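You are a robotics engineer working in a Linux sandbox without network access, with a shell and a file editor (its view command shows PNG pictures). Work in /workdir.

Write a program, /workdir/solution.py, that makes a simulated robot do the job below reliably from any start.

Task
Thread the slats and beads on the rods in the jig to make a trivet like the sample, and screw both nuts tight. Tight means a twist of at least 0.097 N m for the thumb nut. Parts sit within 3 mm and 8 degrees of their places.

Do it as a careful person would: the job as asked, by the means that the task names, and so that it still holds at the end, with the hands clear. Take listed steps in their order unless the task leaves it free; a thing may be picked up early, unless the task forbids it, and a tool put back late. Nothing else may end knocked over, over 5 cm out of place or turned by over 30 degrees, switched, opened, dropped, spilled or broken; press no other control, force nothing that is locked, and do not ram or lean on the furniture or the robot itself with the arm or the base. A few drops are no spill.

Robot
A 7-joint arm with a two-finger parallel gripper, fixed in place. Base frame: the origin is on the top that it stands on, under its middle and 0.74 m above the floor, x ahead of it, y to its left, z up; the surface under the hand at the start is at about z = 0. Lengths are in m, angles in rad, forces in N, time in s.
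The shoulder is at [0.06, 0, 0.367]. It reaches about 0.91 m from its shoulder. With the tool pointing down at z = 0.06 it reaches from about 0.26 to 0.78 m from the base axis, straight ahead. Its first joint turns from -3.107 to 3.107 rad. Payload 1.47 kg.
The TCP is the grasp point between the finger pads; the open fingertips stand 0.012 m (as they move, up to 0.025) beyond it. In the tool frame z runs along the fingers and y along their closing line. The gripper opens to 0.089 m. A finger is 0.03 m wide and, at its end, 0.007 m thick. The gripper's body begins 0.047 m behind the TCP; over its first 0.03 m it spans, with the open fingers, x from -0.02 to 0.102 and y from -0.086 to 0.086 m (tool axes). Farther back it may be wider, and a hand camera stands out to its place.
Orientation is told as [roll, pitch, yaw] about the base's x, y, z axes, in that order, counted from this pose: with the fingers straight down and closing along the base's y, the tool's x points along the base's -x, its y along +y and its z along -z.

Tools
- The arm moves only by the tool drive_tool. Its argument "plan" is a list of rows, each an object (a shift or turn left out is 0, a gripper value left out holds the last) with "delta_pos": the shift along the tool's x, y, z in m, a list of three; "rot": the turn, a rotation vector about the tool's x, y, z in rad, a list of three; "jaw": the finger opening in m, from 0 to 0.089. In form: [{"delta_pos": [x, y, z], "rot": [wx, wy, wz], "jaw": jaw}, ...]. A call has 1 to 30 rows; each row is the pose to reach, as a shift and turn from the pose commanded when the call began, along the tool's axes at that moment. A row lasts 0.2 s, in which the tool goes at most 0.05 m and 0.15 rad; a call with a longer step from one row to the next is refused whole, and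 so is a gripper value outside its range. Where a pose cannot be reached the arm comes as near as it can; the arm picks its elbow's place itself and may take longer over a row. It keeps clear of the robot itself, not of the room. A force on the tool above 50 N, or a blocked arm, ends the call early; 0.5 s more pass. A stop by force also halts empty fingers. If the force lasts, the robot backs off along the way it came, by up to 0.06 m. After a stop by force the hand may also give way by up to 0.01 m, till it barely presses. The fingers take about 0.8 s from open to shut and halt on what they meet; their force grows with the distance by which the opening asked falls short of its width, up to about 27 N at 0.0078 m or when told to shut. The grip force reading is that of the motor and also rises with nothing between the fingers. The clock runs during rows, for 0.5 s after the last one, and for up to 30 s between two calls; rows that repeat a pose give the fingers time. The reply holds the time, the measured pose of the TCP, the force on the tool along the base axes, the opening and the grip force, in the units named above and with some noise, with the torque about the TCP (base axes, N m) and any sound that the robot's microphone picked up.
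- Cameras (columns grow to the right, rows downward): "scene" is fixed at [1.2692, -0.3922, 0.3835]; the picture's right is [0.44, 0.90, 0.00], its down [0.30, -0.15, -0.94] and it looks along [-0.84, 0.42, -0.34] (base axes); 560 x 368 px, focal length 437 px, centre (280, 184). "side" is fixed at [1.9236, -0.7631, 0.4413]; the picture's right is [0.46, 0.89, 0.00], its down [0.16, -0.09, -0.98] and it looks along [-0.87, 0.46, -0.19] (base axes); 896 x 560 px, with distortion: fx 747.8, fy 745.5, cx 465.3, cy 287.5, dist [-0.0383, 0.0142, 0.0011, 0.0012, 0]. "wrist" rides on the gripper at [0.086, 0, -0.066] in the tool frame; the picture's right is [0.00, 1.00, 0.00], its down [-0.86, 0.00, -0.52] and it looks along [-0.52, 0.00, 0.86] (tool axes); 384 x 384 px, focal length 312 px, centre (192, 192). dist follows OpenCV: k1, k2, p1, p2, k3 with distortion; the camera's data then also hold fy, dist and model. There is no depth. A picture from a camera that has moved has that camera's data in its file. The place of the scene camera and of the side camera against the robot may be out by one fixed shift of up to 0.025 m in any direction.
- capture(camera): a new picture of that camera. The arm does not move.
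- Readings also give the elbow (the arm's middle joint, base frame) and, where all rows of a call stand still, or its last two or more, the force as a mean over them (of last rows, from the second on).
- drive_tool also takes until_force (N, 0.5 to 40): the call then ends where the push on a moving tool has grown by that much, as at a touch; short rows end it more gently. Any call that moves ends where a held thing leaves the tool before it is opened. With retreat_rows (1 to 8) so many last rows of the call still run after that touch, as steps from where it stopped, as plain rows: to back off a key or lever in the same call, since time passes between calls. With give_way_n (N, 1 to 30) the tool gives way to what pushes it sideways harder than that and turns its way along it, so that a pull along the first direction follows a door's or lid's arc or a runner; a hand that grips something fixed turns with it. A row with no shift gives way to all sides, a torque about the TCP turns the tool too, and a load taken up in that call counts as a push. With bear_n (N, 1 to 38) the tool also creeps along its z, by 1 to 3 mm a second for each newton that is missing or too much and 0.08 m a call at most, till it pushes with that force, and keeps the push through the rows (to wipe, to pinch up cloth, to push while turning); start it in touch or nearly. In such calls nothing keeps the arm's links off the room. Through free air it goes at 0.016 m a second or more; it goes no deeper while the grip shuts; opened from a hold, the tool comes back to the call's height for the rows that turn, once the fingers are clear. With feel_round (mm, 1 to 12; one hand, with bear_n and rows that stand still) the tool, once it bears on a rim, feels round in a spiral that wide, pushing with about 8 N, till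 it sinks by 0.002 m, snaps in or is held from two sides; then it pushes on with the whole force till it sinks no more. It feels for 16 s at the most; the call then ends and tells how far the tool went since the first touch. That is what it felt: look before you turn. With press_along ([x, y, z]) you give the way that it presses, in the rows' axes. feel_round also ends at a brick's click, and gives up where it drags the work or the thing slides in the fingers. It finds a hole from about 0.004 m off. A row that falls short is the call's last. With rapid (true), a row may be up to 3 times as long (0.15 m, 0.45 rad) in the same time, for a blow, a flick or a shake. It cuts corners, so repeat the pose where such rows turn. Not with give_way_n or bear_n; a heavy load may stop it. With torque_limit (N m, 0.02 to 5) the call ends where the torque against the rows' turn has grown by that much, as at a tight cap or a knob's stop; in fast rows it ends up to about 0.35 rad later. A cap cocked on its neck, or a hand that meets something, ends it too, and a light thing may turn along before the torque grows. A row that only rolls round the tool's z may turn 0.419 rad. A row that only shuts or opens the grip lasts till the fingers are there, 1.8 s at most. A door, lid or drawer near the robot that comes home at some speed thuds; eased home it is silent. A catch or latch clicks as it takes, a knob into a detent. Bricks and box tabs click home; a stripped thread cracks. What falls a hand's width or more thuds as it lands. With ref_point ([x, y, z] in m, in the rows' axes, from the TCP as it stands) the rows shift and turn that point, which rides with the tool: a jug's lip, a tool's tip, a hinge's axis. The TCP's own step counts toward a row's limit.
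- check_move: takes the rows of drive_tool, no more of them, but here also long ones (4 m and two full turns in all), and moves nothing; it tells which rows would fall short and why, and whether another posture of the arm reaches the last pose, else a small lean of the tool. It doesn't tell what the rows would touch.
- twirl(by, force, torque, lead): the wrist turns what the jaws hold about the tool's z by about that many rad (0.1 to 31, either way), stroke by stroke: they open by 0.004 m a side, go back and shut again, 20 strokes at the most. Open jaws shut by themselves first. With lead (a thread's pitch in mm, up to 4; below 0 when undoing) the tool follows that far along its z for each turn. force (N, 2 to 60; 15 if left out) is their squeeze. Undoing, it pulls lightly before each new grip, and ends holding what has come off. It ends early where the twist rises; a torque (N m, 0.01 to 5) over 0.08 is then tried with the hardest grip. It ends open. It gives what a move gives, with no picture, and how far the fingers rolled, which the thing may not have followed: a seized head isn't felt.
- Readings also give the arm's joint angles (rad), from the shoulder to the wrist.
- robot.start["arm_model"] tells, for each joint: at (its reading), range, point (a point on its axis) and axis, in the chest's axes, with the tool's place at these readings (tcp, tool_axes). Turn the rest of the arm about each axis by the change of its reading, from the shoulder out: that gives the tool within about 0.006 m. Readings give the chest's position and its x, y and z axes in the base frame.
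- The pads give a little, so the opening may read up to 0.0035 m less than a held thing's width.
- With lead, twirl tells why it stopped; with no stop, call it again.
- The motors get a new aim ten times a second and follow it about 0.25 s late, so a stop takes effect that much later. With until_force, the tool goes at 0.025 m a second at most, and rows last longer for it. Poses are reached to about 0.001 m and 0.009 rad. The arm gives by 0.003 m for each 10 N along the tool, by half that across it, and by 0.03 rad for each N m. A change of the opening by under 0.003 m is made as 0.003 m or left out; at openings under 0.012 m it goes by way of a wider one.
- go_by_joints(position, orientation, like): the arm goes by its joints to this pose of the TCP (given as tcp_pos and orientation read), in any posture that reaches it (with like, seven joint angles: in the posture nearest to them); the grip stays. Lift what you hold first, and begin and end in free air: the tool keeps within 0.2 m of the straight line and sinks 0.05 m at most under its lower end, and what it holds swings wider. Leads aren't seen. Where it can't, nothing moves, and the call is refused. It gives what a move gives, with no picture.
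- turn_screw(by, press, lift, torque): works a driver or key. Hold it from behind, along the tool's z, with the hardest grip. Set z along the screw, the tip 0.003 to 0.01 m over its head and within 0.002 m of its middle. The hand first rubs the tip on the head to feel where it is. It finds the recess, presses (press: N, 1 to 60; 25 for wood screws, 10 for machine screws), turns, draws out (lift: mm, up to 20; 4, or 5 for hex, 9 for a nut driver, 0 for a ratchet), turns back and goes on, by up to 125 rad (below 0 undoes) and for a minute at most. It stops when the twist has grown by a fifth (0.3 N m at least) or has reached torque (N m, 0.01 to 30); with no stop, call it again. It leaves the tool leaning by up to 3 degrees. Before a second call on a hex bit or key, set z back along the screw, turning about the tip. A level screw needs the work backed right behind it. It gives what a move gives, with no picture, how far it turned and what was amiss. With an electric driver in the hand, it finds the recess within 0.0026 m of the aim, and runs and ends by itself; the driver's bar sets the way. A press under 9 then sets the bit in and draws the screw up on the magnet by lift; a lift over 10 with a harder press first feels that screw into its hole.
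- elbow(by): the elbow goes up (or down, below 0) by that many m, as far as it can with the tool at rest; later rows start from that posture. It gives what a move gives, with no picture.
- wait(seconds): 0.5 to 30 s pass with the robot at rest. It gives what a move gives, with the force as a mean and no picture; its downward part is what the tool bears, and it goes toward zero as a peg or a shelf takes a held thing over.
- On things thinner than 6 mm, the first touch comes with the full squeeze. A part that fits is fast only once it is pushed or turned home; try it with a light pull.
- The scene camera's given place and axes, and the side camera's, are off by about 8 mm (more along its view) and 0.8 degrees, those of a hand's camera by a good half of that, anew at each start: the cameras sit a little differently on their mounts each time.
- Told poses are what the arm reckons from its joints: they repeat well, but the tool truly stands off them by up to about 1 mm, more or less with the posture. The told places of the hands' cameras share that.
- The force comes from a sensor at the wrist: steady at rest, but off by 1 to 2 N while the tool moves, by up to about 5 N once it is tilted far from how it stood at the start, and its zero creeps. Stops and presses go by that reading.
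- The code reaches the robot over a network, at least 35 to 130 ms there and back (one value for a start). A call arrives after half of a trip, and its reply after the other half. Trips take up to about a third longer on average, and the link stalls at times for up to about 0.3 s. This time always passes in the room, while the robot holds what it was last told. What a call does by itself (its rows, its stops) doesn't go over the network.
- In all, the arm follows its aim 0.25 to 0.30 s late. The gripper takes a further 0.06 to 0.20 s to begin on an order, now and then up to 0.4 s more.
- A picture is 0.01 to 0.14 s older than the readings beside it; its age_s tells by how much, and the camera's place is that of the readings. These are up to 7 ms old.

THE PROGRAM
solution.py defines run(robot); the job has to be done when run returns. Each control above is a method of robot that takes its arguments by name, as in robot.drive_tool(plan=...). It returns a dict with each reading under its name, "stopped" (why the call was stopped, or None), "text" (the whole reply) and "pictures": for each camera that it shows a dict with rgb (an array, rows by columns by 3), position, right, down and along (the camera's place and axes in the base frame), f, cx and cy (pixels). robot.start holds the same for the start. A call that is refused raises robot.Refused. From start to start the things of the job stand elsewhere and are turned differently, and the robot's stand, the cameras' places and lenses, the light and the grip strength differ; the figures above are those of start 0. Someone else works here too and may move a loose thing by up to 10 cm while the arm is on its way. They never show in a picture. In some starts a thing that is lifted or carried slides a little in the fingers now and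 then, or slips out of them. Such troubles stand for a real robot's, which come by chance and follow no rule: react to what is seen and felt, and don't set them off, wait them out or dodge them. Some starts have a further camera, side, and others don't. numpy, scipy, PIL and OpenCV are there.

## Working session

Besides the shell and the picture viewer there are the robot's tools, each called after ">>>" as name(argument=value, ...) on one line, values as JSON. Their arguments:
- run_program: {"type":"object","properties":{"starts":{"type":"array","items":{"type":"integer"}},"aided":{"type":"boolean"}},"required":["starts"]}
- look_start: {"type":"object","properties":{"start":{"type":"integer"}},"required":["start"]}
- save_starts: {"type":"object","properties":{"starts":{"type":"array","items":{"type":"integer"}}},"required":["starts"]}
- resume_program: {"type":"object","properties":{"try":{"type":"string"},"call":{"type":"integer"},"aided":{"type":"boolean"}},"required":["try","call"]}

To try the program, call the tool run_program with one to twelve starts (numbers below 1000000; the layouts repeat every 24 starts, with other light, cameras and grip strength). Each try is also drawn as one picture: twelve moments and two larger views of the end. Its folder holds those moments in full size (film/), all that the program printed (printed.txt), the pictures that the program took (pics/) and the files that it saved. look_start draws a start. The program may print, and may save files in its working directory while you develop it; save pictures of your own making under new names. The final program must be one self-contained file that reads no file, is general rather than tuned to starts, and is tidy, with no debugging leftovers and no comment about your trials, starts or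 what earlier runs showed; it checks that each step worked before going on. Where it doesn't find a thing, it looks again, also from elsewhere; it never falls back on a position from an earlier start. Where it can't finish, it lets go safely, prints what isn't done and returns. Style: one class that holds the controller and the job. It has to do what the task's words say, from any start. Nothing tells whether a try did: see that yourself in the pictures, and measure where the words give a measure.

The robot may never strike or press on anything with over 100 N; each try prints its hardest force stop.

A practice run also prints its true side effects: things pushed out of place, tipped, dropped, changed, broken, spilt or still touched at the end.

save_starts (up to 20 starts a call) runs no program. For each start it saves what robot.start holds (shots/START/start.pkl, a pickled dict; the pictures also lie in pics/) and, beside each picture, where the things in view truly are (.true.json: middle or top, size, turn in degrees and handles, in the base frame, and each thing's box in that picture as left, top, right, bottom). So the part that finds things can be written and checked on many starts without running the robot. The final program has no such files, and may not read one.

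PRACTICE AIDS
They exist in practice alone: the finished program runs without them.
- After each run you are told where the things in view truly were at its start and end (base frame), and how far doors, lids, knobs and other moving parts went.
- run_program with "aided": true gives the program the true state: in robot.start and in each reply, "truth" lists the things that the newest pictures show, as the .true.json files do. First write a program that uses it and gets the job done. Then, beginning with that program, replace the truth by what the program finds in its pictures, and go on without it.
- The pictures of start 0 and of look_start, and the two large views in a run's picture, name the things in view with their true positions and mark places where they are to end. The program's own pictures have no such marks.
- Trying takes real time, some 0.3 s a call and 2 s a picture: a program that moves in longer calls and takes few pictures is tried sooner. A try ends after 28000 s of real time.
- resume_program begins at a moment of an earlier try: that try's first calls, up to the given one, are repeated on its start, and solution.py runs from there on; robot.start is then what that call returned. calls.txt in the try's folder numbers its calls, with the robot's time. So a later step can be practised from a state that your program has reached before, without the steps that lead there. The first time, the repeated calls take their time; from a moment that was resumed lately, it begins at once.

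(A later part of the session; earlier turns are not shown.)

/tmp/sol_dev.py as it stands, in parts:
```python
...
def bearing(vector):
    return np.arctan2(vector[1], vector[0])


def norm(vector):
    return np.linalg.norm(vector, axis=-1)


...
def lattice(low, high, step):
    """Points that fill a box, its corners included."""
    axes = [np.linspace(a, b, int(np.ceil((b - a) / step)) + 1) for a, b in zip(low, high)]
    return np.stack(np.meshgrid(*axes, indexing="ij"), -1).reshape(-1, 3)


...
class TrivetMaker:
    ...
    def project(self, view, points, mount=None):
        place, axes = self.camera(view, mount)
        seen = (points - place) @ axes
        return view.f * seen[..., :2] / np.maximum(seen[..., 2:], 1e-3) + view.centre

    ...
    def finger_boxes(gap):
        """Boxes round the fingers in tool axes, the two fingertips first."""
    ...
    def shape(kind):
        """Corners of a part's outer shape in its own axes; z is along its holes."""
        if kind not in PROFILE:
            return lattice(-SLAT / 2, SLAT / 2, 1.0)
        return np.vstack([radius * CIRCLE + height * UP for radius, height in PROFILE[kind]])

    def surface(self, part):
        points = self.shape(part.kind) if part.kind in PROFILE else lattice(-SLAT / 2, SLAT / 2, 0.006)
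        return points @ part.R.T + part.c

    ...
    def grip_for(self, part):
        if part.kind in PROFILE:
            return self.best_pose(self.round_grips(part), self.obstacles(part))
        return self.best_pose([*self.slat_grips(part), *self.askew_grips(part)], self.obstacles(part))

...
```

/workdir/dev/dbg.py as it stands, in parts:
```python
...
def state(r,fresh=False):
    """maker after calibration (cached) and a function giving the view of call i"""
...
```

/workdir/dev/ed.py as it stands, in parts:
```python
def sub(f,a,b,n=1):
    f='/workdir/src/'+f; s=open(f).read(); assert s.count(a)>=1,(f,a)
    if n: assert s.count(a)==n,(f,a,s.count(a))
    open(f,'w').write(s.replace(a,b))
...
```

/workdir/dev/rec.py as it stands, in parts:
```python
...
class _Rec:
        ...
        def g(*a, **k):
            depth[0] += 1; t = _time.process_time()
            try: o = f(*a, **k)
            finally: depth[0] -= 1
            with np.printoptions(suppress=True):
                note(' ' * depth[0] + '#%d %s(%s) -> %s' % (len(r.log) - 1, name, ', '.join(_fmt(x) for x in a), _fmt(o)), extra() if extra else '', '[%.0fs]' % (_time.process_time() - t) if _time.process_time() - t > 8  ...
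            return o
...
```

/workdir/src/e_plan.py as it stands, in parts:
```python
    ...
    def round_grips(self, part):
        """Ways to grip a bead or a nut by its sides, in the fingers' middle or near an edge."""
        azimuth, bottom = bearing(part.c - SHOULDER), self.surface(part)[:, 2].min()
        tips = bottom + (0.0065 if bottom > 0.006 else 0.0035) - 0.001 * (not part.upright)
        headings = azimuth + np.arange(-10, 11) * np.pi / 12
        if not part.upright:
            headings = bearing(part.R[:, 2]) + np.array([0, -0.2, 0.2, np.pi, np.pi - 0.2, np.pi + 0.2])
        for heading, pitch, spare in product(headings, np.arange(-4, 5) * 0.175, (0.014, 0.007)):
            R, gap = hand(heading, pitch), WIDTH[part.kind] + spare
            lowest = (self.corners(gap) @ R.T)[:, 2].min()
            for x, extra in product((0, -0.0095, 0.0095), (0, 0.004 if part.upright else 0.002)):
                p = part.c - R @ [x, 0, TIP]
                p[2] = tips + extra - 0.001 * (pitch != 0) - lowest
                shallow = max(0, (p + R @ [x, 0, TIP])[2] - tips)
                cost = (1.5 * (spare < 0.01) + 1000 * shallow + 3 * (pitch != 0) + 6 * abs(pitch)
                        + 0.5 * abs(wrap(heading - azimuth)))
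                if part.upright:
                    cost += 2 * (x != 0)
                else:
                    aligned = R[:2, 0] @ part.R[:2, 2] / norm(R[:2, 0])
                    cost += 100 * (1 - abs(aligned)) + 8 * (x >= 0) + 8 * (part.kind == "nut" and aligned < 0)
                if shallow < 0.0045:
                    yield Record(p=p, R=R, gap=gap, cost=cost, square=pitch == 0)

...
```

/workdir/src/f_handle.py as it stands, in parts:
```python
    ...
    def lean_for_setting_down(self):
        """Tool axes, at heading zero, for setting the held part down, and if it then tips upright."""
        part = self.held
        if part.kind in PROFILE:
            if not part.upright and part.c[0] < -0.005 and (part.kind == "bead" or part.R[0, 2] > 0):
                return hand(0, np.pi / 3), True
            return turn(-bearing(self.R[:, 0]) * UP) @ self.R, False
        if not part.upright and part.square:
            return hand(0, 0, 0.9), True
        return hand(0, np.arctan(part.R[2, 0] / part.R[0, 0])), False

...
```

```bash
cd /workdir; cat src/d_survey.py
```

```text
    # ------------------------------------------------------------------ survey

    def table_bearing(self):
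        """Direction of the blue table top, from the scene picture."""
        picture = self.robot.start["pictures"]["scene"]
        floor = lattice([-0.9, -0.9, 0], [0.9, 0.9, 0], 0.01)
        seen = (floor - picture["position"]) @ np.column_stack(
            [picture["right"], picture["down"], picture["along"]])
        pixels = picture["f"] * seen[:, :2] / np.maximum(seen[:, 2:], 1e-3) + [picture["cx"], picture["cy"]]
        colour = probe(cv2.GaussianBlur(picture["rgb"], (0, 0), 1.5), pixels[None])[0] + 10
        usable = (colour.sum(1) > 40) & (norm(floor) > 0.45) & (norm(floor) < 0.9)
        blue = np.log(colour[usable, 2] / colour[usable, 0])
        return bearing(floor[usable][blue > np.percentile(blue, 92) - 0.13].mean(0))

    def jig_in(self, view):
        """The jig's first slat in a view: a dark slat with plain wood along both sides."""
        wood = self.mask(view, "wood") | self.mask(view, "pale")
        flanks = np.array([[x, y, 0] for x in np.linspace(-0.085, 0.085, 12) for y in (-0.025, 0.025)])
        beyond = flanks * [0.8, 2, 1]
        for slat in self.detect_slats(view, "dark", FIRST_SLAT_TOP):
            c = np.r_[slat.c[:2], FIRST_SLAT_TOP]
            share = [probe(wood, self.project(view, points @ slat.R.T + c)[None]).mean()
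                     for points in (flanks, beyond)]
            if share[0] > 0.8 and share[1] < 0.55:
                outward = slat.R[:, 0] @ (c - SHOULDER) > 0
                return Record(kind="dark", c=c, R=slat.R @ turn(0 * UP if outward else np.pi * UP))
        return None

    def find_jig(self):
        """Look down on the table from high up till the jig is in view."""
        middle = self.table_bearing() - 0.12
        self.go(np.r_[self.p[:2], 0.42])
        for swing, radius in ((0, 0.42), (-0.4, 0.42), (0.3, 0.42), (0, 0.6), (-0.8, 0.42)):
            self.travel(turn((middle + swing) * UP) @ [radius, 0, 0.42], hand(middle + swing, CAMERA_TILT))
            self.table_colour = None
            view = self.look()
            self.jig = self.jig_in(view)
            if self.jig:
                return view
        raise RuntimeError("the jig was not found")

    def overview(self, shift=0.0):
        """Views of the whole working area, from different sides."""
        facing = bearing(self.jig.c)
        views = []
        for x, y, z, heading, pitch in (
                (0.30, -0.17, 0.38, -0.6, 0.30), (0.36, -0.06, 0.33, -0.3, 0.05),
                (0.34, 0.10, 0.33, 0.3, 0.15),
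                (0.38, 0.22, 0.40, 0.9, 0.40), (0.54, 0.20, 0.38, 1.1, 0.40),
                (0.72, 0.15, 0.34, 0.2, 0.50), (0.77, 0.00, 0.34, 0.0, 0.60),
                (0.75, -0.14, 0.34, -0.2, 0.50), (0.66, -0.06, 0.34, -0.3, 0.70),
                (0.50, -0.12, 0.34, -0.9, 0.35)):
            self.travel(turn(facing * UP) @ [x - shift, y - shift, z + shift],
                        hand(facing + heading, pitch), jaw=WIDE)
            views.append(self.look())
        return views

    def jig_views(self, poses):
        views = []
        for x, y, z, heading in poses:
            self.travel(self.jig.c * [1, 1, 0] + self.jig.R @ [x, y, z],
                        hand(bearing(self.jig.R[:, 0]) + heading))
            views.append(self.look())
        return views

    def align(self, views):
        """Take out the fixed offsets between the camera's told places and the tool's readings."""
        terms = np.array([np.c_[np.eye(3), view.R] for view in views])
        errors = np.concatenate([view.p - view.reading for view in views])
        rows = np.vstack([*terms, np.diag([0.6, 0.6, 0.6, 0.1, 0.1, 0.1])])
        self.offsets = np.linalg.lstsq(rows, np.r_[errors, np.zeros(6)], rcond=None)[0]
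        for view, term in zip(views, terms):
            view.p = view.p - term @ self.offsets

    def calibrate(self, views):
        """Find the camera's place on the hand from beads that several views show."""
        sightings = [[self.fit_across(bead, view) for bead in self.detect(view, "bead")] for view in views]
        groups = [group for group in self.gather(views, "bead", sightings) if len(group) >= 3]
        if len(groups) < 4:
            raise RuntimeError("too few beads were seen to calibrate the camera")
        pixels = [[self.project(view, bead.c) for view, bead in group] for group in groups]

        def misfit(values):
            mount, beads = values[:6], values[6:].reshape(-1, 3)
            errors = [self.project(view, c, mount) - pixel
                      for c, group, seen in zip(beads, groups, pixels)
                      for (view, _), pixel in zip(group, seen)]
            return np.concatenate(errors + [mount / 0.05, (beads[:, 2] - HEIGHT["bead"] / 2) * on_table / 0.002])

        values = np.concatenate([self.mount] + [np.mean([bead.c for _, bead in group], 0) for group in groups])
        on_table = np.zeros(len(groups))
        for loss, scale in (("soft_l1", 1.0), ("cauchy", 0.3), ("cauchy", 0.3)):
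            values = least_squares(misfit, values, loss=loss, f_scale=scale, x_scale=0.001, max_nfev=40).x
            on_table = abs(values[8::3] - HEIGHT["bead"] / 2) < 0.005
        if np.median(abs(misfit(values))) > 0.4:
            raise RuntimeError("the camera's calibration does not fit the pictures")
        self.mount = values[:6]
        for view in views:
            view.clear = self.unhidden(view)

    def fit_across(self, part, view):
        """Fit a part to one view without changing its height."""
        return self.fit(part, [view], [0.01, 0.01, 0, 0, 0, 0], (3, 2, 2))

    def measure_rod(self, guess, views):
        """Place of an upright rod from the sideways offsets of its two edges in each view."""
        offsets = np.arange(-60, 61) * 1e-4
        heights = np.linspace(0.09, ROD_TOP - 0.006, 60)
        lines = []
        for view in views:
            across = np.cross(guess - self.camera(view)[0], UP)
            across /= norm(across)
            pixels = self.project(view, guess + heights[:, None, None] * UP + offsets[:, None] * across)
            in_sight = probe(view.clear, pixels).min(1) > 0.99
            if in_sight.sum() < 20:
                continue
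            colours = probe(view.root, pixels[in_sight], cv2.INTER_CUBIC)
            change = np.minimum(norm(colours[:, 6:] - colours[:, :-6]), 0.12).mean(0)
            span = round(2 * ROD_RADIUS / 1e-4)
            both = ndimage.gaussian_filter1d(change[span:] * change[:-span], 2)
            lines.append(np.r_[across[:2], (both.argmax() - (len(both) - 1) / 2) * 1e-4])
        lines = np.array(lines)
        if len(lines) < 3:
            raise RuntimeError("a rod is not in sight")
        result = least_squares(lambda shift: lines[:, :2] @ shift - lines[:, 2], np.zeros(2),
                               loss="soft_l1", f_scale=2e-4, x_scale=1e-3)
        return guess + np.r_[result.x, 0]

    def measure_jig(self, views, close_views):
        top = np.array([*SLAT[:2], 0.002])
        self.jig = self.jig_in(views[0]) or self.jig
        slat = Record(kind="dark", c=self.jig.c - 0.001 * UP, R=self.jig.R)
        slat = self.fit(slat, views, [0.01, 0.01, 0.003, 0, 0, 0.1], size=top)
        guesses = [slat.c * [1, 1, 0] + side * ROD_OFFSET * slat.R[:, 0] for side in (-1, 1)]
        rods = [self.measure_rod(guess, close_views) for guess in guesses]
        if slat.match < 0.4 or max(norm(np.subtract(rods, guesses))) > 0.0025:
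            raise RuntimeError("the rods were not found on the jig")
        self.rods = rods
        self.jig = Record(kind="dark", c=np.mean(rods, 0), R=turn(bearing(rods[1] - rods[0]) * UP))

    def find_sample(self, views):
        """Place the sample by its top slat."""
        slats = [self.fit(slat, views, [0.01, 0.01, 0.003, 0, 0, 0.1])
                 for view in views for slat in self.detect_slats(view, "pale", SAMPLE_TOP)]
        slats = [slat for slat in slats if slat.match > 0.5 and abs(slat.c[2] + 0.004 - SAMPLE_TOP) < 0.008]
        if slats:
            self.sample = max(slats, key=lambda slat: slat.support)
            self.sample.c[2] = 0

    def towers(self, step=1.0):
        """Points in the sample's base, in the sample, and in the stack on the jig."""
        stack = lattice([*(-SLAT[:2] / 2), JIG[2]], [*(SLAT[:2] / 2), max(self.stack)], step)
        return [lattice(*box, step) @ self.sample.R.T + self.sample.c for box in SAMPLE_BOXES] + [
            stack @ self.jig.R.T + self.jig.c]

    def sightings(self, view, kind):
        parts = self.detect(view, kind)
        if not parts:
            return []
        hidden = np.any([self.covers(view, tower, np.array([part.c for part in parts]))
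                         for tower in [*self.towers(), lattice(PLATE[0] * [1, 1, 0], PLATE[1], 1.0)]], 0)
        return [part for part, out in zip(parts, hidden) if not out]

    @staticmethod
    def overlap(part, other):
        """Whether a part's middle lies in the place that another takes up."""
        offset = (part.c - other.c) * [1, 1, 0]
        if other.kind in PROFILE:
            return norm(offset) < 0.011
        along = offset @ other.R[:, 0]
        return abs(along) < SLAT[0] / 2 + 0.003 and norm(offset - along * other.R[:, 0]) < 0.012

    def list_parts(self, views):
        """List the loose parts that the views agree on; return the sightings left in doubt."""
        self.loose, doubtful = [], []
        for kinds in (("pale", "dark"), ("nut",), ("bead",)):
            groups = [group for kind in kinds
                      for group in self.gather(views, kind, [self.sightings(view, kind) for view in views])]
            for group in sorted(groups, key=len, reverse=True):
                part = Record(kind=group[0][1].kind, c=np.mean([seen.c for _, seen in group], 0),
                              R=group[0][1].R, views=[view for view, _ in group])
                if self.wanted[part.kind] == 0 or any(self.overlap(part, other) for other in self.loose):
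                    continue
                if part.kind not in PROFILE:
                    part.views = [view for view in views if probe(view.clear, self.project(view, part.c)[None, None])]
                if len(part.views) > 1:
                    turning = 0 if part.kind in PROFILE else 0.1
                    part = self.fit(part, part.views, [0.01, 0.01, 0.01, 0, turning, turning])
                    if part.match > 0.3 and 0 < part.c[2] < 0.04:
                        part = self.attitude(part, part.views)
                    if part.match > 0.6 and 0.003 < part.c[2] < 0.036:
                        self.loose.append(part)
                        continue
                doubtful.append(self.fit_across(group[0][1], group[0][0]))
        return sorted((part for part in doubtful if part.match > 0.4), key=lambda part: -part.match)

    def short_of(self, kind):
        return sum(part.kind == kind for part in self.loose) < self.wanted[kind]

    def view_of(self, place, heading, pitches, height):
        """A view of a place from a camera at this height, with the first pitch that works."""
        points = self.obstacles()
        for pitch in pitches:
            R = hand(heading, pitch)
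            sight = R @ CAMERA_AXES[:, 2]
            p = place + sight * (height - place[2]) / sight[2] - R @ CAMERA_PLACE
            if norm((p - SHOULDER)[:2]) > 0.22 and self.best_pose([Record(p=p, R=R, gap=WIDE, cost=0)], points):
                return [self.look()] if self.travel(p, R) else []
        return []

    def take_stock(self, views):
        """List the loose parts, looking again where some are missing, and map the scenery."""
        doubtful = self.list_parts(views)
        self.map_scenery(views)
        for part in [part for part in doubtful if self.short_of(part.kind)][:8]:
            if self.short_of(part.kind) and not any(self.overlap(part, other) for other in self.loose):
                for swing in (-0.5, 0.5):
                    heading = bearing(part.c - SHOULDER) + swing
                    views = views + self.view_of(part.c, heading, (0.25, 0.5, 0.75, 0), 0.38)
                self.list_parts(views)
        if any(self.short_of(kind) for kind in self.wanted):
            views = views + self.overview(0.03)
            self.list_parts(views)
        self.map_scenery(views)

    def search(self):
        """Look the table over anew, after something was not where it should be."""
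        self.searches += 1
        if self.searches > 14:
            raise RuntimeError("too many steps have gone wrong")
        self.take_stock(self.overview())

    def share(self, views, masks, points):
        """For each point: the share of the views that show it in their mask, and their number."""
        hits, counts = np.zeros(len(points)), np.zeros(len(points))
        for view, mask in zip(views, masks):
            column, row = self.project(view, points).round().clip(0, len(mask) - 1).astype(int).T
            counts += view.clear[row, column]
            hits += (view.clear & mask)[row, column]
        return hits / np.maximum(counts, 1), counts

    def map_scenery(self, views):
        """Points on what stands about, and the bare places of the table."""
        level = lattice(self.jig.c - [0.55, 0.55, 0], self.jig.c + [0.55, 0.55, 0], 0.003)
        side = round(len(level) ** 0.5)
        bare, counts = self.share(views, [self.mask(view, "table") for view in views], level)
        self.free_table = level[(bare > 0.7) & (counts >= 2)]

        wood, _ = self.share(views, [view.warm > 0.55 for view in views], level + BOARD_TOP * UP)
        flat = level[wood > 0.6] + BOARD_TOP * UP
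        for part in self.loose:
            if part.c[2] < 0.0135:
                axes = turn(bearing(part.R[:, 0]) * UP)
                reach = [0.012, 0.012] if part.kind in PROFILE else SLAT[:2] / 2 + 0.005
                flat = flat[(abs((flat - part.c) @ axes)[:, :2] > reach).any(1)]

        across = self.jig.R[:, 1] * np.sign((self.sample.c - self.jig.c) @ self.jig.R[:, 1])
        base = (abs((level - self.sample.c) @ self.sample.R) < SAMPLE_BOXES[0, 1] + 0.02).all(1)
        covered = (bare < 0.1) & (counts >= 2) & ~base & ((level - self.jig.c) @ across > 0.15)
        wide = ndimage.binary_opening(covered.reshape(side, side), np.ones((9, 9)))
        rim = level[(wide & ~ndimage.binary_erosion(wide)).ravel()][::3]
        clutter = np.vstack([rim + height * UP for height in np.arange(1, 12) * 0.01])

        edge = np.percentile((self.free_table - self.jig.c) @ across, 99.8)
        wall = lattice([-0.6, 0, 0], [0.5, 0, 0.6], 0.02) @ self.jig.R.T + self.jig.c + max(edge, 0.4) * across
        block = lattice(JIG * [-0.5, -0.5, 1], JIG * [0.5, 0.5, 1], 0.004) @ self.jig.R.T + self.jig.c
        column = lattice([0.01, -0.05, 0.1], [0.11, 0.05, 0.4], 0.015)
        self.scenery = np.vstack([flat, clutter, wall, block, lattice(*PLATE, 0.01), column])

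    def survey(self):
        """Calibrate the camera, measure the jig, and map the parts and the scenery."""
        views = [self.find_jig()] + self.overview()
        wood = [view.hue[cv2.erode((view.warm > 0.55).astype(np.uint8), np.ones((15, 15))) > 0] for view in views]
        self.wood_hue = np.median(np.concatenate(wood))
        views += self.jig_views([(0, -0.03, 0.27, -1.7), (0, 0.03, 0.27, 1.7)])
        close_views = self.jig_views([(-0.01, 0.055, 0.25, 0), (-0.10, 0.055, 0.25, 0),
                                      (-0.10, -0.055, 0.25, 0), (-0.01, -0.055, 0.25, 0)])
        self.align(views + close_views)
        self.calibrate(views + close_views)
        self.measure_jig(views, close_views + views[-2:])
        self.find_sample(views)
        if not self.sample:
            views += self.overview(0.04)
            self.find_sample(views)
        if not self.sample:
            raise RuntimeError("the sample was not found")
        self.take_stock(views + close_views)
```

```bash
cd /workdir; cat src/g_build.py src/z_run.py; cat dev/mk.sh dev/e6.py dev/e7.py dev/ed.py; cat dev/summ.py
```

```text
    # ------------------------------------------------------------------ building

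    def check_held(self):
        """Measure the part in the fingers from a picture; False if it does not show there."""
        view = self.look()
        part = self.placed(self.held, view.p, view.R)
        if part.kind in PROFILE:
            part.R = view.R * [1, -1, -1]
            best = self.fit(part, [view], [0.01, 0.001, 0, 0, 0, 0], (10, 6, 3, 2, 2))
        else:
            best = self.fit(part, [view], [0.01, 0.0005, 0.001, 0, 0, 0.005], holes=True)
            for x, pitch in product((0, -0.004, 0.004, -0.008, 0.008), (0, -0.06, 0.06, -0.12, 0.12)):
                if best.match > 0.62:
                    break
                slid = Record(**{**vars(part), "c": part.c + x * part.R[:, 0], "R": part.R @ turn([0, pitch, 0])})
                slid = self.fit(slid, [view], [0.01, 0.0005, 0.003, 0, 0.1, 0.005], holes=True)
                best = slid if slid.support > 1.1 * best.support else best
        shows = best.match > (0.6 if part.kind in PROFILE else 0.5)
        if shows:
            self.held = self.taken(best, view.p, view.R)
            self.held.c[1] = 0
        return shows

    def over_rods(self, place):
        """The tool's pose that holds the part just on the rods' tips."""
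        R = hand(bearing(self.jig.R[:, 0]))
        if self.held.kind not in PROFILE:
            length = self.held.R[:, 0] * np.sign(self.held.R[0, 0])
            R = R @ turn([0, np.arcsin(length[2]), 0])
        return place + (ROD_TOP + HEIGHT[self.held.kind] / 2) * UP - R @ self.held.c, R

    def feel_for_hole(self):
        """Rub the held part round on the rod's tip. True if it sinks on to the rod."""
        height = self.p[2]
        self.read(self.robot.drive_tool(plan=[{}] * 2, bear_n=4, feel_round=2))
        self.aim = (self.p, self.R)
        return self.holding() and self.p[2] < height - 0.0025

    def start_on_rods(self, place, depth):
        """Bring the held part over its place and lower it by depth past the rods' tips."""
        p, R = self.over_rods(place)
        if not self.travel(p + 0.03 * UP - 0.07 * self.jig.R[:, 1], R):
            return False
        for x, y in ((0, 0), (0, 0), (2, 0), (-2, 0), (0, 2), (0, -2), (3.5, 0), (-3.5, 0)):
            if not (self.holding() and self.check_held()):
                return False
            p, R = self.over_rods(place + self.jig.R @ [x, y, 0] / 1000)
            self.go(p + 0.015 * UP, R)
            self.settle(p + 0.006 * UP, R, until_force=4)
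            if self.go(self.aim[0] - (0.006 + depth) * UP, until_force=4, step=0.002):
                return self.holding()
            felt = self.p[2] - ROD_TOP - HEIGHT[self.held.kind] / 2
            if self.held.kind == "nut" and self.holding() and self.feel_for_hole():
                return True
            if self.holding() and self.held.kind in PROFILE and abs(felt - self.held.c[2]) < 0.012:
                self.held.c[2] = felt
            self.go(self.aim[0] + 0.03 * UP)
        return False

    def thread(self, place, seat):
        """Thread the held part, carry it down as far as the hand can follow, and let it go."""
        if not self.start_on_rods(place, 0.005):
            return
        p, R = self.aim
        points = np.vstack([lattice(rod + seat * UP, rod + ROD_TOP * UP, 0.004) for rod in self.rods])
        lowest = seat + 0.0015 + HEIGHT[self.held.kind] / 2 - (R @ self.held.c)[2]
        while p[2] > lowest and self.clearance(p - 0.001 * UP, R, self.gap, points) > 0.002:
            p = p - 0.001 * UP
        self.go(p, until_force=6, step=0.005)
        self.let_go()

    def seen_seated(self, kind, place, seat):
        """Look from the side whether a threaded part lies on its seat."""
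        part = Record(kind=kind, c=place + (seat + HEIGHT[kind] / 2) * UP, R=self.jig.R)
        for side in (-1.5, -0.9):
            for view in self.view_of(part.c, bearing(self.jig.R[:, 0]) + side, (-0.3, 0), 0.29):
                if kind in PROFILE:
                    seen = self.fit(part, [view], [0.001, 0.001, 0.001, 0, 0, 0], (3, 2, 2))
                else:
                    seen = self.fit(part, [view], [0.001, 0.0003, 0.003, 0.02, 0.03, 0.003])
                if seen.match > 0.66 and abs(self.surface(seen)[:, 2].max() - seat - HEIGHT[kind]) < 0.003:
                    return True
        return False

    def felt_seated(self, kind, place, seat):
        """Feel from the side for a threaded part on its seat: press a slat home, pinch a bead."""
        R = hand(bearing(self.jig.R[:, 0]) - np.pi / 2, -0.72)
        on_seat = place + seat * UP - R @ [0.015, 0, TIP]
        if not self.travel(on_seat + (ROD_TOP + 0.015 - seat) * UP, R, jaw=0.024):
            raise RuntimeError("the stack could not be reached")
        self.go(on_seat + 0.003 * UP, until_force=8, step=0.005)
        above_top = self.p[2] - on_seat[2] - HEIGHT[kind]
        if above_top > 0.004:
            raise RuntimeError("a part is jammed on the rods")
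        if kind != "bead":
            return above_top > -0.004
        self.set_jaw(0)
        width = self.gap
        self.set_jaw(0.024)
        return width > WIDTH["bead"] - 0.004

    def add(self, kind, rods):
        """Add one part to the stack, on the rods with these numbers."""
        place, seat = np.mean([self.rods[k] for k in rods], 0), max(self.stack[k] for k in rods)
        for _ in range(6):
            self.fetch(kind)
            self.thread(place, seat)
            if self.holding():
                self.put_down()
            elif self.seen_seated(kind, place, seat) or self.felt_seated(kind, place, seat):
                self.wanted[kind] -= 1
                for k in rods:
                    self.stack[k] = seat + HEIGHT[kind]
                return
            self.search()
        raise RuntimeError(f"a {kind} part could not be threaded")

    def nut_height(self, rod, guess):
        """Open the fingers round a nut on its rod and measure its height; None if it is gone."""
        self.set_jaw(0.024)
        self.go(rod + (guess + NUT_GRIP) * UP, hand(bearing(rod - SHOULDER)))
        view = self.look()
        fits = [self.fit(Record(kind="nut", c=rod + (guess + shift) * UP, R=np.eye(3)), [view],
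                         [0.0002, 0.0002, 0.01, 0, 0, 0], (6, 3, 2, 2)) for shift in (0, -0.003)]
        nut = max(fits, key=lambda fit: fit.match)
        return nut.c[2] if nut.match > 0.45 else None

    def grip_nut(self, rod, height, wound):
        """Grip a nut on its rod, with the wrist wound back by an angle."""
        self.settle(rod + (height + NUT_GRIP) * UP, hand(bearing(rod - SHOULDER) + wound), 0.0007)
        self.set_jaw(0)
        if abs(self.gap - WIDTH["nut"]) > 0.003:
            raise RuntimeError("the nut on the rod could not be gripped")

    def tighten(self, rod, height):
        """Turn a seated nut on in small steps till it is well past tight. Returns the twist."""
        self.set_jaw(0.024)
        self.go(self.aim[0], hand(bearing(rod - SHOULDER)))
        idle = np.mean([self.robot.wait(seconds=0.5)["ft_torque"][2] for _ in range(4)])
        self.grip_nut(rod, height, 1.5)
        last = twist = 0
        for step in range(120):
            now = self.read(self.robot.drive_tool(plan=[{"rot": [0, 0, 0.025]}] * 2))["ft_torque"][2] - idle
            twist, last = max(twist, min(now, last)), now
            if twist > 1.5 * TIGHT or (step > 40 and twist < 0.04):
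                break
        self.aim = (self.p, self.R)
        self.set_jaw(0.024)
        return twist

    def screw(self, rod):
        """Set the held nut on a rod and turn it tight. False if it did not get on the rod."""
        if not self.start_on_rods(rod, 0.0035):
            return False
        self.held = None
        height, seat = ROD_TOP + HEIGHT["nut"] / 2 - 0.004, max(self.stack) + HEIGHT["nut"] / 2
        for _ in range(18):
            height = self.nut_height(rod, height)
            if height is None:
                return False
            self.grip_nut(rod, height, STROKE / 2)
            p, R = self.aim
            sink = THREAD_PITCH * STROKE / (2 * np.pi) + 0.001 * (height > seat + 0.004)
            free = self.drive([(p - share * sink * UP, R @ turn(share * STROKE * UP)) for share in (0.5, 1)],
                              torque_limit=0.06)
            if not free and height < seat + 0.002 and self.tighten(rod, height) > 1.15 * TIGHT:
                return True
        raise RuntimeError("a nut would not turn tight")

    def fasten(self, rod):
        """Fetch a nut and screw it tight on a rod."""
        for _ in range(5):
            self.fetch("nut")
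            if self.screw(rod):
                self.wanted["nut"] -= 1
                return
            if self.holding():
                self.put_down()
            self.search()
        raise RuntimeError("a nut could not be set on its rod")

    def build(self):
        self.survey()
        self.make_room()
        for colour in ORDER:
            self.add("bead", [0])
            self.add("bead", [1])
            self.add(colour, [0, 1])
        for rod in self.rods:
            self.fasten(rod)

    def withdraw(self):
        """Set down what the hand holds and take the hand clear of the work."""
        if self.holding():
            try:
                self.put_down()
            except RuntimeError:
                self.go(self.aim[0] * [1, 1, 0], until_force=3, step=0.005)
                self.let_go()
        elif self.gap < 0.02:
            self.set_jaw(0.024)
        self.rise()

    def work(self):
        """Do the whole job, or say what is left of it."""
        try:
            self.build()
            print("The trivet is built and both nuts are tight.")
        except (RuntimeError, self.robot.Refused) as problem:
            left = ", ".join(f"{count} x {kind}" for kind, count in self.wanted.items() if count)
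            print(f"Not finished: {problem}. Still to be fitted: {left}.")
        self.withdraw()


def run(robot):
    TrivetMaker(robot).work()
#!/bin/bash
# build solution.py from src (+ optional experiment file)
cd /workdir
if [ -n "$1" ]; then cat src/[a-y]_*.py dev/rec.py $1 > solution.py; else cat src/*.py > solution.py; fi
python3 -m py_compile solution.py
def body(m):
    seen = m.seen_seated; count = [0]
    def seen2(kind, place, seat):
        count[0] += 1; o = seen(kind, place, seat)
        return o and count[0] not in (2, 6, 13)
    m.seen_seated = seen2
    m.work()
def run(robot): _run(robot, body)
def run(robot): _run(robot, lambda m: m.work())
def sub(f,a,b,n=1):
    f='/workdir/src/'+f; s=open(f).read(); assert s.count(a)>=1,(f,a)
    if n: assert s.count(a)==n,(f,a,s.count(a))
    open(f,'w').write(s.replace(a,b))
def method(f,name,new):
    """replace a method (with its decorator left in place)"""
    import re
    f='/workdir/src/'+f; s=open(f).read(); a=s.index('    def %s('%name)
    m=re.search(r'\n\n(    (def |@|# ---)|\Z)',s[a:]); b=a+m.start()+1 if m else len(s)
    open(f,'w').write(s[:a]+new.strip('\n')+'\n'+s[b:])
"""print only what is unusual in the notes of runs"""
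import sys,re,glob,os
for pat in sys.argv[1:]:
  for d in sorted(glob.glob('/workdir/runs/'+pat)):
    if not os.path.exists(d+'/notes.txt'): print('==',d,'no notes'); continue
    L=open(d+'/notes.txt').read().split('\n')
    print('==',os.path.basename(d),open(d+'/printed.txt').read().strip()[-200:],'| refused',sum('REFUSED' in l for l in L),'stock',sum('take_stock' in l for l in L),'putdown',sum('put_down' in l for l in L),'calls',re.findall(r'#(\d+)',' '.join(L))[-1])
    L=[l for l in L if 'stops so far' not in l]; seen={}
    for i,l in enumerate(L):
        s=l.strip()
        nxt=' '.join(L[i+1:i+2])
        if 'drive stopped' in s and ('put_down' in nxt or 'tighten' in nxt or 'torque grew' in s or 'felt_seated' in nxt): continue
        if 'TEXT' in s or 'drive stopped' in s or '-> False' in s or 'swing False' in s or 'Error' in s or 'felt_seated' in s or 'feel_for' in s or ('grip_for' in s and '-> None' in s) or ('nut_height' in s and '-> None' in s): 
            s=re.sub(r'stopped in row (\d+): the force on the tool changed.*',r'guard row \1',s); key=re.sub(r'\d{1,2}\.\d*|#\d+|\bv\d+|y-?\d+|t\d+','',s)[:40]; seen[key]=seen.get(key,0)+1
            if seen[key]<=2 and not (re.search(r'pick\(.*False',s) and ('-> False' in L[i-1] or '-> None' in L[i-1])): print('  ',re.sub(r' +',' ',s)[:150])
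        elif 'tighten' in s: print('  ',s[:48],s[s.index('grip'):][:10])
```

```bash
cd /workdir/dev; cat t_plan.py; cat t_far.py; ls ../runs | tail -30
```

```text
from dbg import *
import time,os
for run in sys.argv[1:]:
    m,view=state(run,'-f' in os.environ.get('F',''))
    f=f'/tmp/stock_{run}.pkl'
    if os.path.exists(f) and not os.environ.get('F'): m.loose,m.scenery,m.free_table=pickle.load(open(f,'rb'))
    else:
        vs=[view(i) for i in m.caps[:17]]; m.list_parts(vs); m.map_scenery(vs)
        pickle.dump((m.loose,m.scenery,m.free_table),open(f,'wb'))
    m.stack=[0.15,0.15]
    print('==',run,'offs',m.offsets*1000,'rods',m.rods[0][:2]*1000,m.rods[1][:2]*1000,'sample',m.sample.c[:2]*1000,len(m.loose))
    for p in m.loose:
        t=time.process_time(); g=m.grip_for(p); t=time.process_time()-t
        if not g or g.cost>7 or t>3:
            print('  ',p.kind,(p.c*1000).round(),'y%.0f'%np.degrees(bearing(p.R[:,0])),'t%.0f'%np.degrees(np.arccos(abs(p.R[2,2])*.99999)),None if not g else 'p %s head %.0f tilt %.0f gap %.0f cost %.1f room %.1f'%((g.p*1000).round(),np.degrees(bearing(g.R[:,0])),np.degrees(np.arccos(-g.R[2,2]*.999999)),g.gap*1000,g.cost,g.room*1000),'%.1fs'%t)
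from dbg import *
ims=[]
for run,c in (('018_start10',(.862,-.158)),('018_start2',(.856,.105)),('018_start0',(.892,-.054)),('018_start17',(.888,-.023))):
    m,view=state(run); m.loose,m.scenery,m.free_table=pickle.load(open(f'/tmp/stock_{run}.pkl','rb')); m.stack=[.15,.15]
    p=min(m.loose,key=lambda p:norm(p.c[:2]-c)); g=m.grip_for(p)
    vs=[view(i) for i in m.caps[:17]]; v=min(vs,key=lambda v:norm(m.project(v,p.c)-v.centre))
    im=v.rgb[...,::-1].copy(); im=cv2.resize(im,None,fx=1.5,fy=1.5)
    for q in m.project(v,m.scenery[(m.scenery[:,2]<0.02)&(norm(m.scenery-p.c)<0.2)][::3]): cv2.circle(im,tuple((q*1.5).astype(int)),0,(255,0,0),-1)
    for lo,hi in m.finger_boxes(g.gap)[:2]:
        pts=lattice([lo[0],lo[1],hi[2]],hi,0.002)@g.R.T+g.p
        for q in m.project(v,pts): cv2.circle(im,tuple((q*1.5).astype(int)),0,(0,0,255),-1)
    ims.append(im)
save(ims,2)
005_start0
006_start10
006_start18
006_start2
006_start21
006_start7
007_start0
007_start12
008_start18
008_start9
009_start1
010_start1
011_start1
012_start1
013_start1
014_start1
015_start1
016_start1
017_start1
017_start18
017_start4
017_start9
018_start0
018_start10
018_start11
018_start17
018_start2
018_start21
018_start23
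018_start4
```

```bash
cd /workdir/dev; cat rec.py; cat dbg.py; cat truth.py | head -40
```

```text
import pickle as _pickle, time as _time
class _Rec:
    """dev only: records every call"""
    def __init__(s, robot):
        s._r = robot; s.start = robot.start; s.Refused = robot.Refused
        s.log = [('start', {}, s._pack(robot.start))]
    def _pack(s, o):
        o = dict(o); o['pictures'] = {k: {**v, 'rgb': cv2.imencode('.png', v['rgb'])[1]} for k, v in o.get('pictures', {}).items() if k != 'side'}
        return o
    def __getattr__(s, name):
        def f(**kw):
            try: o = getattr(s._r, name)(**kw)
            except s.Refused as e: note('    REFUSED', name, str(e)[:200]); s.log.append(('refused', kw, {'pictures': {}})); raise
            for l in o['text'].split('\n'):
                if l.split(':')[0] not in _STD and 'as much as was asked' not in l and 'torque grew' not in l: note('    #%d TEXT' % len(s.log), l[:160])
            s.log.append((name, kw, s._pack(o))); return o
        return f
    def save(s): _pickle.dump(s.log, open('rec.pkl', 'wb'))
_STD = {'taken','stops so far','clock','tcp_pos','orientation','ft_force','mean force','ft_torque','finger_gap','grip_force','joint angles','elbow','chest position','chest axes',"joints allow a turn about the tool's z of",'truth'}
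_notes = []
def note(*a):
    with np.printoptions(precision=2, suppress=True, linewidth=200): _notes.append(' '.join(str(x) for x in a))
def _fmt(x):
    if isinstance(x, Record):
        if hasattr(x, 'kind'):
            t = np.degrees(np.arccos(min(1, abs(x.R[2, 2]))))
            return '%s%s y%.0f t%.0f m%.2f h%.2f v%d' % (x.kind, (x.c * 1000).round(1), np.degrees(bearing(x.R[:, 0] if x.kind not in PROFILE else x.R[:, 2])), t, getattr(x, 'match', -1), getattr(x, 'holes', -1), len(getattr(x, 'views', [])))
        if hasattr(x, 'cost'):
            return 'pose%s tilt %.0f gap %.0f cost %.1f room %.1f sq %s' % ((x.p * 1000).round(0), np.degrees(np.arccos(-x.R[2, 2] * 0.999999)), x.gap * 1000, x.cost, x.room * 1000, getattr(x, 'square', None))
    if isinstance(x, np.ndarray) and x.size < 4: return str((x * 1000).round(1))
    if isinstance(x, (list, np.ndarray)) and len(x) > 2: return '[%d]' % len(x)
    if isinstance(x, float): return '%.4f' % x
    return str(x)[:40]
def _trace(m, r):
    depth = [0]
    def wrapm(name, extra=None):
        f = getattr(m, name, None)
        if f is None: return
        def g(*a, **k):
            depth[0] += 1; t = _time.process_time()
            try: o = f(*a, **k)
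            finally: depth[0] -= 1
            with np.printoptions(suppress=True):
                note(' ' * depth[0] + '#%d %s(%s) -> %s' % (len(r.log) - 1, name, ', '.join(_fmt(x) for x in a), _fmt(o)), extra() if extra else '', '[%.0fs]' % (_time.process_time() - t) if _time.process_time() - t > 8 else '')
            return o
        setattr(m, name, g)
    for n in ('put_down', 'seen_seated', 'screw', 'add', 'start_on_rods', 'grip_for', 'felt_seated', 'nut_height'): wrapm(n)
    def true_near():
        T = next((l[2]['truth'] for l in r.log[::-1] if l[2].get('truth')), [])
        T = [t for t in T if norm(np.array(t['centre']) - m.p) < 0.13]
        if not T: return ''
        t = min(T, key=lambda t: norm((np.array(t['centre']) - m.p)[:2]))
        return 'TRUE %s %s y%.0f t%.0f' % (t['name'], (np.array(t['centre']) * 1000).round(), t['yaw'], t['tilt'])
    wrapm('measure', true_near)
    wrapm('feel_for_hole', lambda: '%s %s' % (_fmt(m.p), m.reply['text'].split('\n')[-1][:150]))
    def twists():
        o = []
        for n, k, rep in r.log[-2::-1]:
            if n != 'drive_tool' or k['plan'][0].get('rot') != [0, 0, 0.025]: break
            o.insert(0, '%.2f' % rep['ft_torque'][2])
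        return ' '.join(o) + ' grip %s F %s' % (r.log[-2][2]['grip_force'], r.log[-2][2]['ft_force'])
    wrapm('tighten', twists)
    wrapm('pick', lambda: 'gap %.1f held %s' % (m.gap * 1000, _fmt(m.held)))
    wrapm('check_held', lambda: _fmt(m.held))
    wrapm('measure_jig', lambda: 'mount %s rods %s %s' % ((m.mount * 1000).round(1), _fmt(m.rods[0]), _fmt(m.rods[1])))
    wrapm('take_stock', lambda: ''.join('\n      ' + _fmt(p) for p in m.loose))
    sw = m.swing
    def swing(p, R):
        n = len(r.log); o = sw(p, R)
        if not o or abs(m.joints[2]) > 0.6: note('    #%d swing' % (len(r.log) - 1), o, r.log[-1][0], p * 1000, m.joints, str(m.reply['stopped'])[:90])
        return o
    m.swing = swing
    d = m.drive
    def drive(*a, **k):
        o = d(*a, **k)
        if not o: note('    #%d drive stopped at' % (len(r.log) - 1), m.p * 1000, 'aim', a[0][-1][0] * 1000, 'F', m.force, str(m.reply['stopped'])[:90])
        return o
    m.drive = drive
def _run(robot, body):
    r = _Rec(robot); m = TrivetMaker(r); m.rec = r; _trace(m, r)
    try: body(m)
    except Exception:
        import traceback; note(traceback.format_exc()); print('EXC', traceback.format_exc().splitlines()[-1])
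    finally:
        r.save(); open('notes.txt', 'w').write('\n'.join(_notes) + '\n')
from maps import *
import os
def state(r,fresh=False):
    """maker after calibration (cached) and a function giving the view of call i"""
    R=Replay(r); f=f'/tmp/state_{r}.pkl'
    m=TrivetMaker(R)
    if os.path.exists(f) and not fresh: vars(m).update(pickle.load(open(f,'rb')))
    else:
        m.take_stock=lambda v: None
        caps=iter([i for i,l in enumerate(R.log) if l[0]=='capture'])
        def look():
            i=next(caps); j=max(k for k in range(i) if 'finger_gap' in R.log[k][2]); m.read(R.log[j][2])
            return m.view(unpack(R.log[i][2])['pictures']['wrist'])
        m.look=look; m.travel=m.go=lambda *a,**k: True
        m.survey(); del m.take_stock, m.look, m.travel, m.go
        pickle.dump({k:v for k,v in vars(m).items() if k!='robot'},open(f,'wb'))
    def view(i):
        j=max(k for k in range(i) if 'finger_gap' in R.log[k][2]); m.read(R.log[j][2])
        pic=unpack(R.log[i][2])['pictures']['wrist']; v=m.view(pic); v.rgb=pic['rgb']; v.i=i; return v
    m.log=R.log; m.caps=[i for i,l in enumerate(R.log) if l[0]=='capture']
    return m,view
def over(m,v,parts,k=3,w=60,at=None):
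    c=m.project(v,parts[0].c) if at is None else np.array(at); x0,y0=(c-w).round().astype(int)
    rgb=v.rgb.copy(); rgb[~v.clear]=rgb[~v.clear]*0.75+[0,0,30]
    im=cv2.resize(cv2.getRectSubPix(rgb,(2*w+1,2*w+1),(float(x0+w),float(y0+w)))[...,::-1],None,fx=k,fy=k,interpolation=cv2.INTER_CUBIC)
    im=(255*(im/255.)**0.7).astype(np.uint8)
    for p,col in zip(parts,((0,0,255),(0,255,0),(255,255,0))):
        own,_,_=m.outline(v,p)
        for q in m.project(v,own@p.R.T+p.c): cv2.circle(im,tuple(((q-[x0,y0]+0.5)*k).astype(int)),1,col,-1)
    cv2.putText(im,str(v.i),(3,14),0,0.5,(0,255,255),1)
    return im
def save(ims,cols,name='dbg'): cv2.imwrite(f'/workdir/view/{name}.png',mont(ims,cols))
np.set_printoptions(precision=2,suppress=True,linewidth=180)
import json,pickle,glob,numpy as np
def truth(s):
    T={}
    for f in glob.glob(f'/workdir/shots/{s}/pics/*.true.json'):
        for t in json.load(open(f))['things']:
            T[(t['name'],tuple(t['centre']))]=t
    return sorted(T.values(),key=lambda t:t['name'])
if __name__=='__main__':
  for s in range(24):
    d=pickle.load(open(f'/workdir/shots/{s}/start.pkl','rb'))
    T=truth(s)
    print('==',s,d['tcp_pos'],d['orientation'],d['chest position'],list(d['pictures']),d['pictures']['wrist']['f'], len(T))
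    print('  beads',' '.join('(%.0f,%.0f,%.0f%s)'%(*(np.array(t['centre'])*1000),'' if t['tilt']==0 else ' T%d'%t['tilt']) for t in T if 'bead' in t['name']))
    print('  nuts',' '.join('(%.0f,%.0f,%.0f%s)'%(*(np.array(t['centre'])*1000),'' if t['tilt']==0 else ' T%d'%t['tilt']) for t in T if 'nut' in t['name']))
    print('  slats',' '.join('%s(%.0f,%.0f,%.0f y%d%s)'%(t['name'][0],*(np.array(t['centre'])*1000),t['yaw'],'' if t['tilt']==0 else ' T%d'%t['tilt']) for t in T if 'slat' in t['name']))
    print('  sizes',{(t['name'],tuple(t['size'])) for t in T})
```

```bash
cd /workdir/dev; python3 - <<'E'
from ed import *
sub('e_plan.py','''            headings = bearing(part.R[:, 2]) + np.array([0, -0.2, 0.2, np.pi, np.pi - 0.2, np.pi + 0.2])
''','''            lengthwise = bearing(part.R[:, 2]) + np.array([0, -0.2, 0.2, np.pi, np.pi - 0.2, np.pi + 0.2])
            headings = np.r_[lengthwise, headings[::2]]
''')
sub('e_plan.py','''                    cost += 100 * (1 - abs(aligned)) + 8 * (x >= 0) + 8 * (part.kind == "nut" and aligned < 0)
''','''                    cost += min(100 * (1 - abs(aligned)), 15) + 8 * (x >= 0) + 8 * (part.kind == "nut" and aligned < 0)
''')
sub('f_handle.py','''            if not part.upright and part.c[0] < -0.005 and (part.kind == "bead" or part.R[0, 2] > 0):
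''','''            aligned = abs(part.R[0, 2]) if part.kind == "bead" else part.R[0, 2]
            if not part.upright and part.c[0] < -0.005 and aligned > 0.95:
''')
E
cd ..; dev/mk.sh dev/e7.py; cd dev; python3 truth.py | grep -E '^==|slats' | cut -c1-200 | paste - - | sed -E 's/\[[^]]*\]//g' | cut -c1-230; python3 t_plan.py 018_start10
```

```text
== 0     311.6 16	  slats d(794,-60,14 y118 T8) d(860,115,15 y-68 T12) p(704,-54,8 y92) p(892,-53,17 y-107 T17) p(744,219,8 y18)
== 1     311.6 16	  slats d(773,105,8 y-18) d(827,13,15 y-10 T6) p(761,-263,8 y4) p(620,-166,8 y101) p(603,64,8 y91)
== 2     311.6 16	  slats d(713,95,8 y-23) d(855,104,8 y-87) p(653,-258,8 y-160) p(855,-44,16 y19 T3) p(662,1,8 y162)
== 3     311.6 16	  slats d(738,38,18 y152) d(719,209,8 y-27) p(782,-217,8 y7) p(717,-155,18 y173) p(560,230,8 y64)
== 4     311.6 16	  slats d(584,-280,8 y-177) d(577,76,8 y146) p(668,-166,13 y-9 T4) p(778,-47,18 y12) p(729,101,8 y74 T90)
== 5     311.6 16	  slats d(754,-207,8 y146) d(848,143,8 y-126) p(739,-85,16 y-3 T6) p(597,17,8 y12) p(621,143,8 y-66)
== 6     311.6 16	  slats d(404,-748,8 y101) d(533,-620,16 y-2 T8) p(472,-316,8 y-36) p(282,-611,8 y51) p(621,-451,8 y-143)
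== 7     311.6 16	  slats d(587,-165,8 y13) d(733,169,8 y93) p(838,-48,16 y-7 T6) p(680,-232,8 y167) p(584,69,8 y-35)
== 8     311.6 16	  slats d(331,-552,8 y-104) d(477,-458,8 y44) p(477,-648,18 y157) p(567,-279,8 y105) p(645,-546,17 y-157 T16)
== 9     311.6 16	  slats d(564,-85,8 y179) d(821,56,16 y21 T7) p(835,-186,13 y17 T4) p(862,-51,18 y-158) p(753,209,8 y-164)
== 10     311.6 16	  slats d(863,-158,8 y-89 T90) d(761,113,8 y120) p(746,-294,8 y172) p(579,2,8 y11) p(591,-202,8 y-56)
== 11     311.6 16	  slats d(710,-186,14 y-84 T11) d(861,-66,16 y3 T7) p(528,-175,8 y-36) p(863,-174,13 y117 T6) p(631,111,8 y142)
== 12     311.6 16	  slats d(640,-268,8 y127) d(658,-475,18 y115) p(318,-408,8 y-35) p(545,-574,13 y-23 T5) p(742,-254,8 y-45)
== 13     311.6 16	  slats d(872,-132,16 y158 T6) d(799,212,8 y58) p(569,-181,8 y153) p(720,-63,17 y-4 T7) p(505,172,8 y134)
== 14     311.6 16	  slats d(736,-97,8 y-28) d(821,37,18 y-155) p(676,-199,8 y24) p(646,155,8 y150) p(774,197,8 y-99)
== 15     311.6 16	  slats d(337,-392,8 y-44) d(543,-339,8 y159) p(342,-481,8 y-44) p(470,-676,14 y-171 T7) p(701,-367,8 y29)
== 16     311.6 16	  slats d(696,455,8 y-56) d(457,649,8 y-95) p(376,732,8 y34) p(551,408,8 y38) p(310,573,8 y-8)
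== 17     311.6 16	  slats d(709,59,9 y-89 T14) d(826,247,8 y-15) p(888,-23,15 y79 T21) p(756,-118,8 y1) p(749,12,8 y-92)
== 18     311.6 16	  slats d(783,-48,15 y-139 T8) d(800,122,8 y-152) p(724,-200,18 y56) p(531,-180,8 y-2) p(582,108,8 y121)
== 19     311.6 16	  slats d(592,358,8 y-18) d(527,536,15 y-160 T6) p(705,438,14 y15 T9) p(357,599,8 y163) p(474,684,8 y0)
== 20     311.6 16	  slats d(651,80,8 y-16) d(702,-50,8 y-98) p(846,-71,18 y8) p(639,234,8 y148) p(511,-119,8 y-170)
== 21     311.6 16	  slats d(357,-510,8 y-144) d(360,-673,13 y152 T4) p(213,-520,8 y85) p(428,-274,8 y21) p(510,-427,8 y-45)
== 22     311.6 16	  slats d(885,-106,16 y137 T8) d(724,-104,8 y79) p(661,128,8 y14) p(532,-144,8 y160) p(795,255,8 y103)
== 23     311.6 16	  slats d(677,-82,8 y65) d(585,271,8 y162) p(795,-109,15 y-54 T9) p(868,7,17 y173 T4) p(765,149,8 y-159 T90)
== 018_start10 offs [ 0.3  -0.76 -0.18 -0.11 -0.02 -0.24] rods [431.7  -71.88] [527.69 -71.54] sample [322.96 209.23] 17
   dark [ 862. -158.    7.] y91 t90 p [ 857. -120.   32.] head -43 tilt 34 gap 65 cost 49.1 room -0.4 0.3s
   bead [168.  15.   7.] y120 t90 p [172.  14.  30.] head -22 tilt 30 gap 28 cost 33.2 room 3.3 0.9s
```

```bash
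cd /workdir/dev; cat > t_far10.py <<'E'
from dbg import *
run='018_start10'; c=(.862,-.158)
m,view=state(run); m.loose,m.scenery,m.free_table=pickle.load(open(f'/tmp/stock_{run}.pkl','rb')); m.stack=[.15,.15]
p=min(m.loose,key=lambda p:norm(p.c[:2]-c)); g=m.grip_for(p)
# top-down map
S=3000; x0,y0=0.70,-0.30
def px(P): return np.c_[(0.05-P[:,1])*S,(0.98-P[:,0])*S].astype(int)
im=np.full((int(.28*S),int(.36*S),3),255,np.uint8)
for q in px(m.free_table): cv2.circle(im,tuple(q),2,(255,220,200),-1)
for q in px(m.scenery[m.scenery[:,2]<0.02]): cv2.circle(im,tuple(q),3,(0,140,200),-1)
for o in m.loose:
    for q in px(m.surface(o)): cv2.circle(im,tuple(q),2,(0,0,100),-1)
for lo,hi in m.finger_boxes(g.gap)[:2]:
    pts=lattice([lo[0],lo[1],hi[2]],hi,0.002)@g.R.T+g.p
    for q,z in zip(px(pts),pts[:,2]): cv2.circle(im,tuple(q),2,(0,0,255) if z<0.012 else (0,200,0),-1)
vs=[view(i) for i in m.caps[:17]]; v=min(vs,key=lambda v:norm(m.project(v,p.c)-v.centre))
b=cv2.resize(v.rgb[...,::-1],(im.shape[0],im.shape[0]))
cv2.imwrite('/workdir/view/dbg.png',np.hstack([im,b]))
E
python3 t_far10.py
```

```text
(no output)
```

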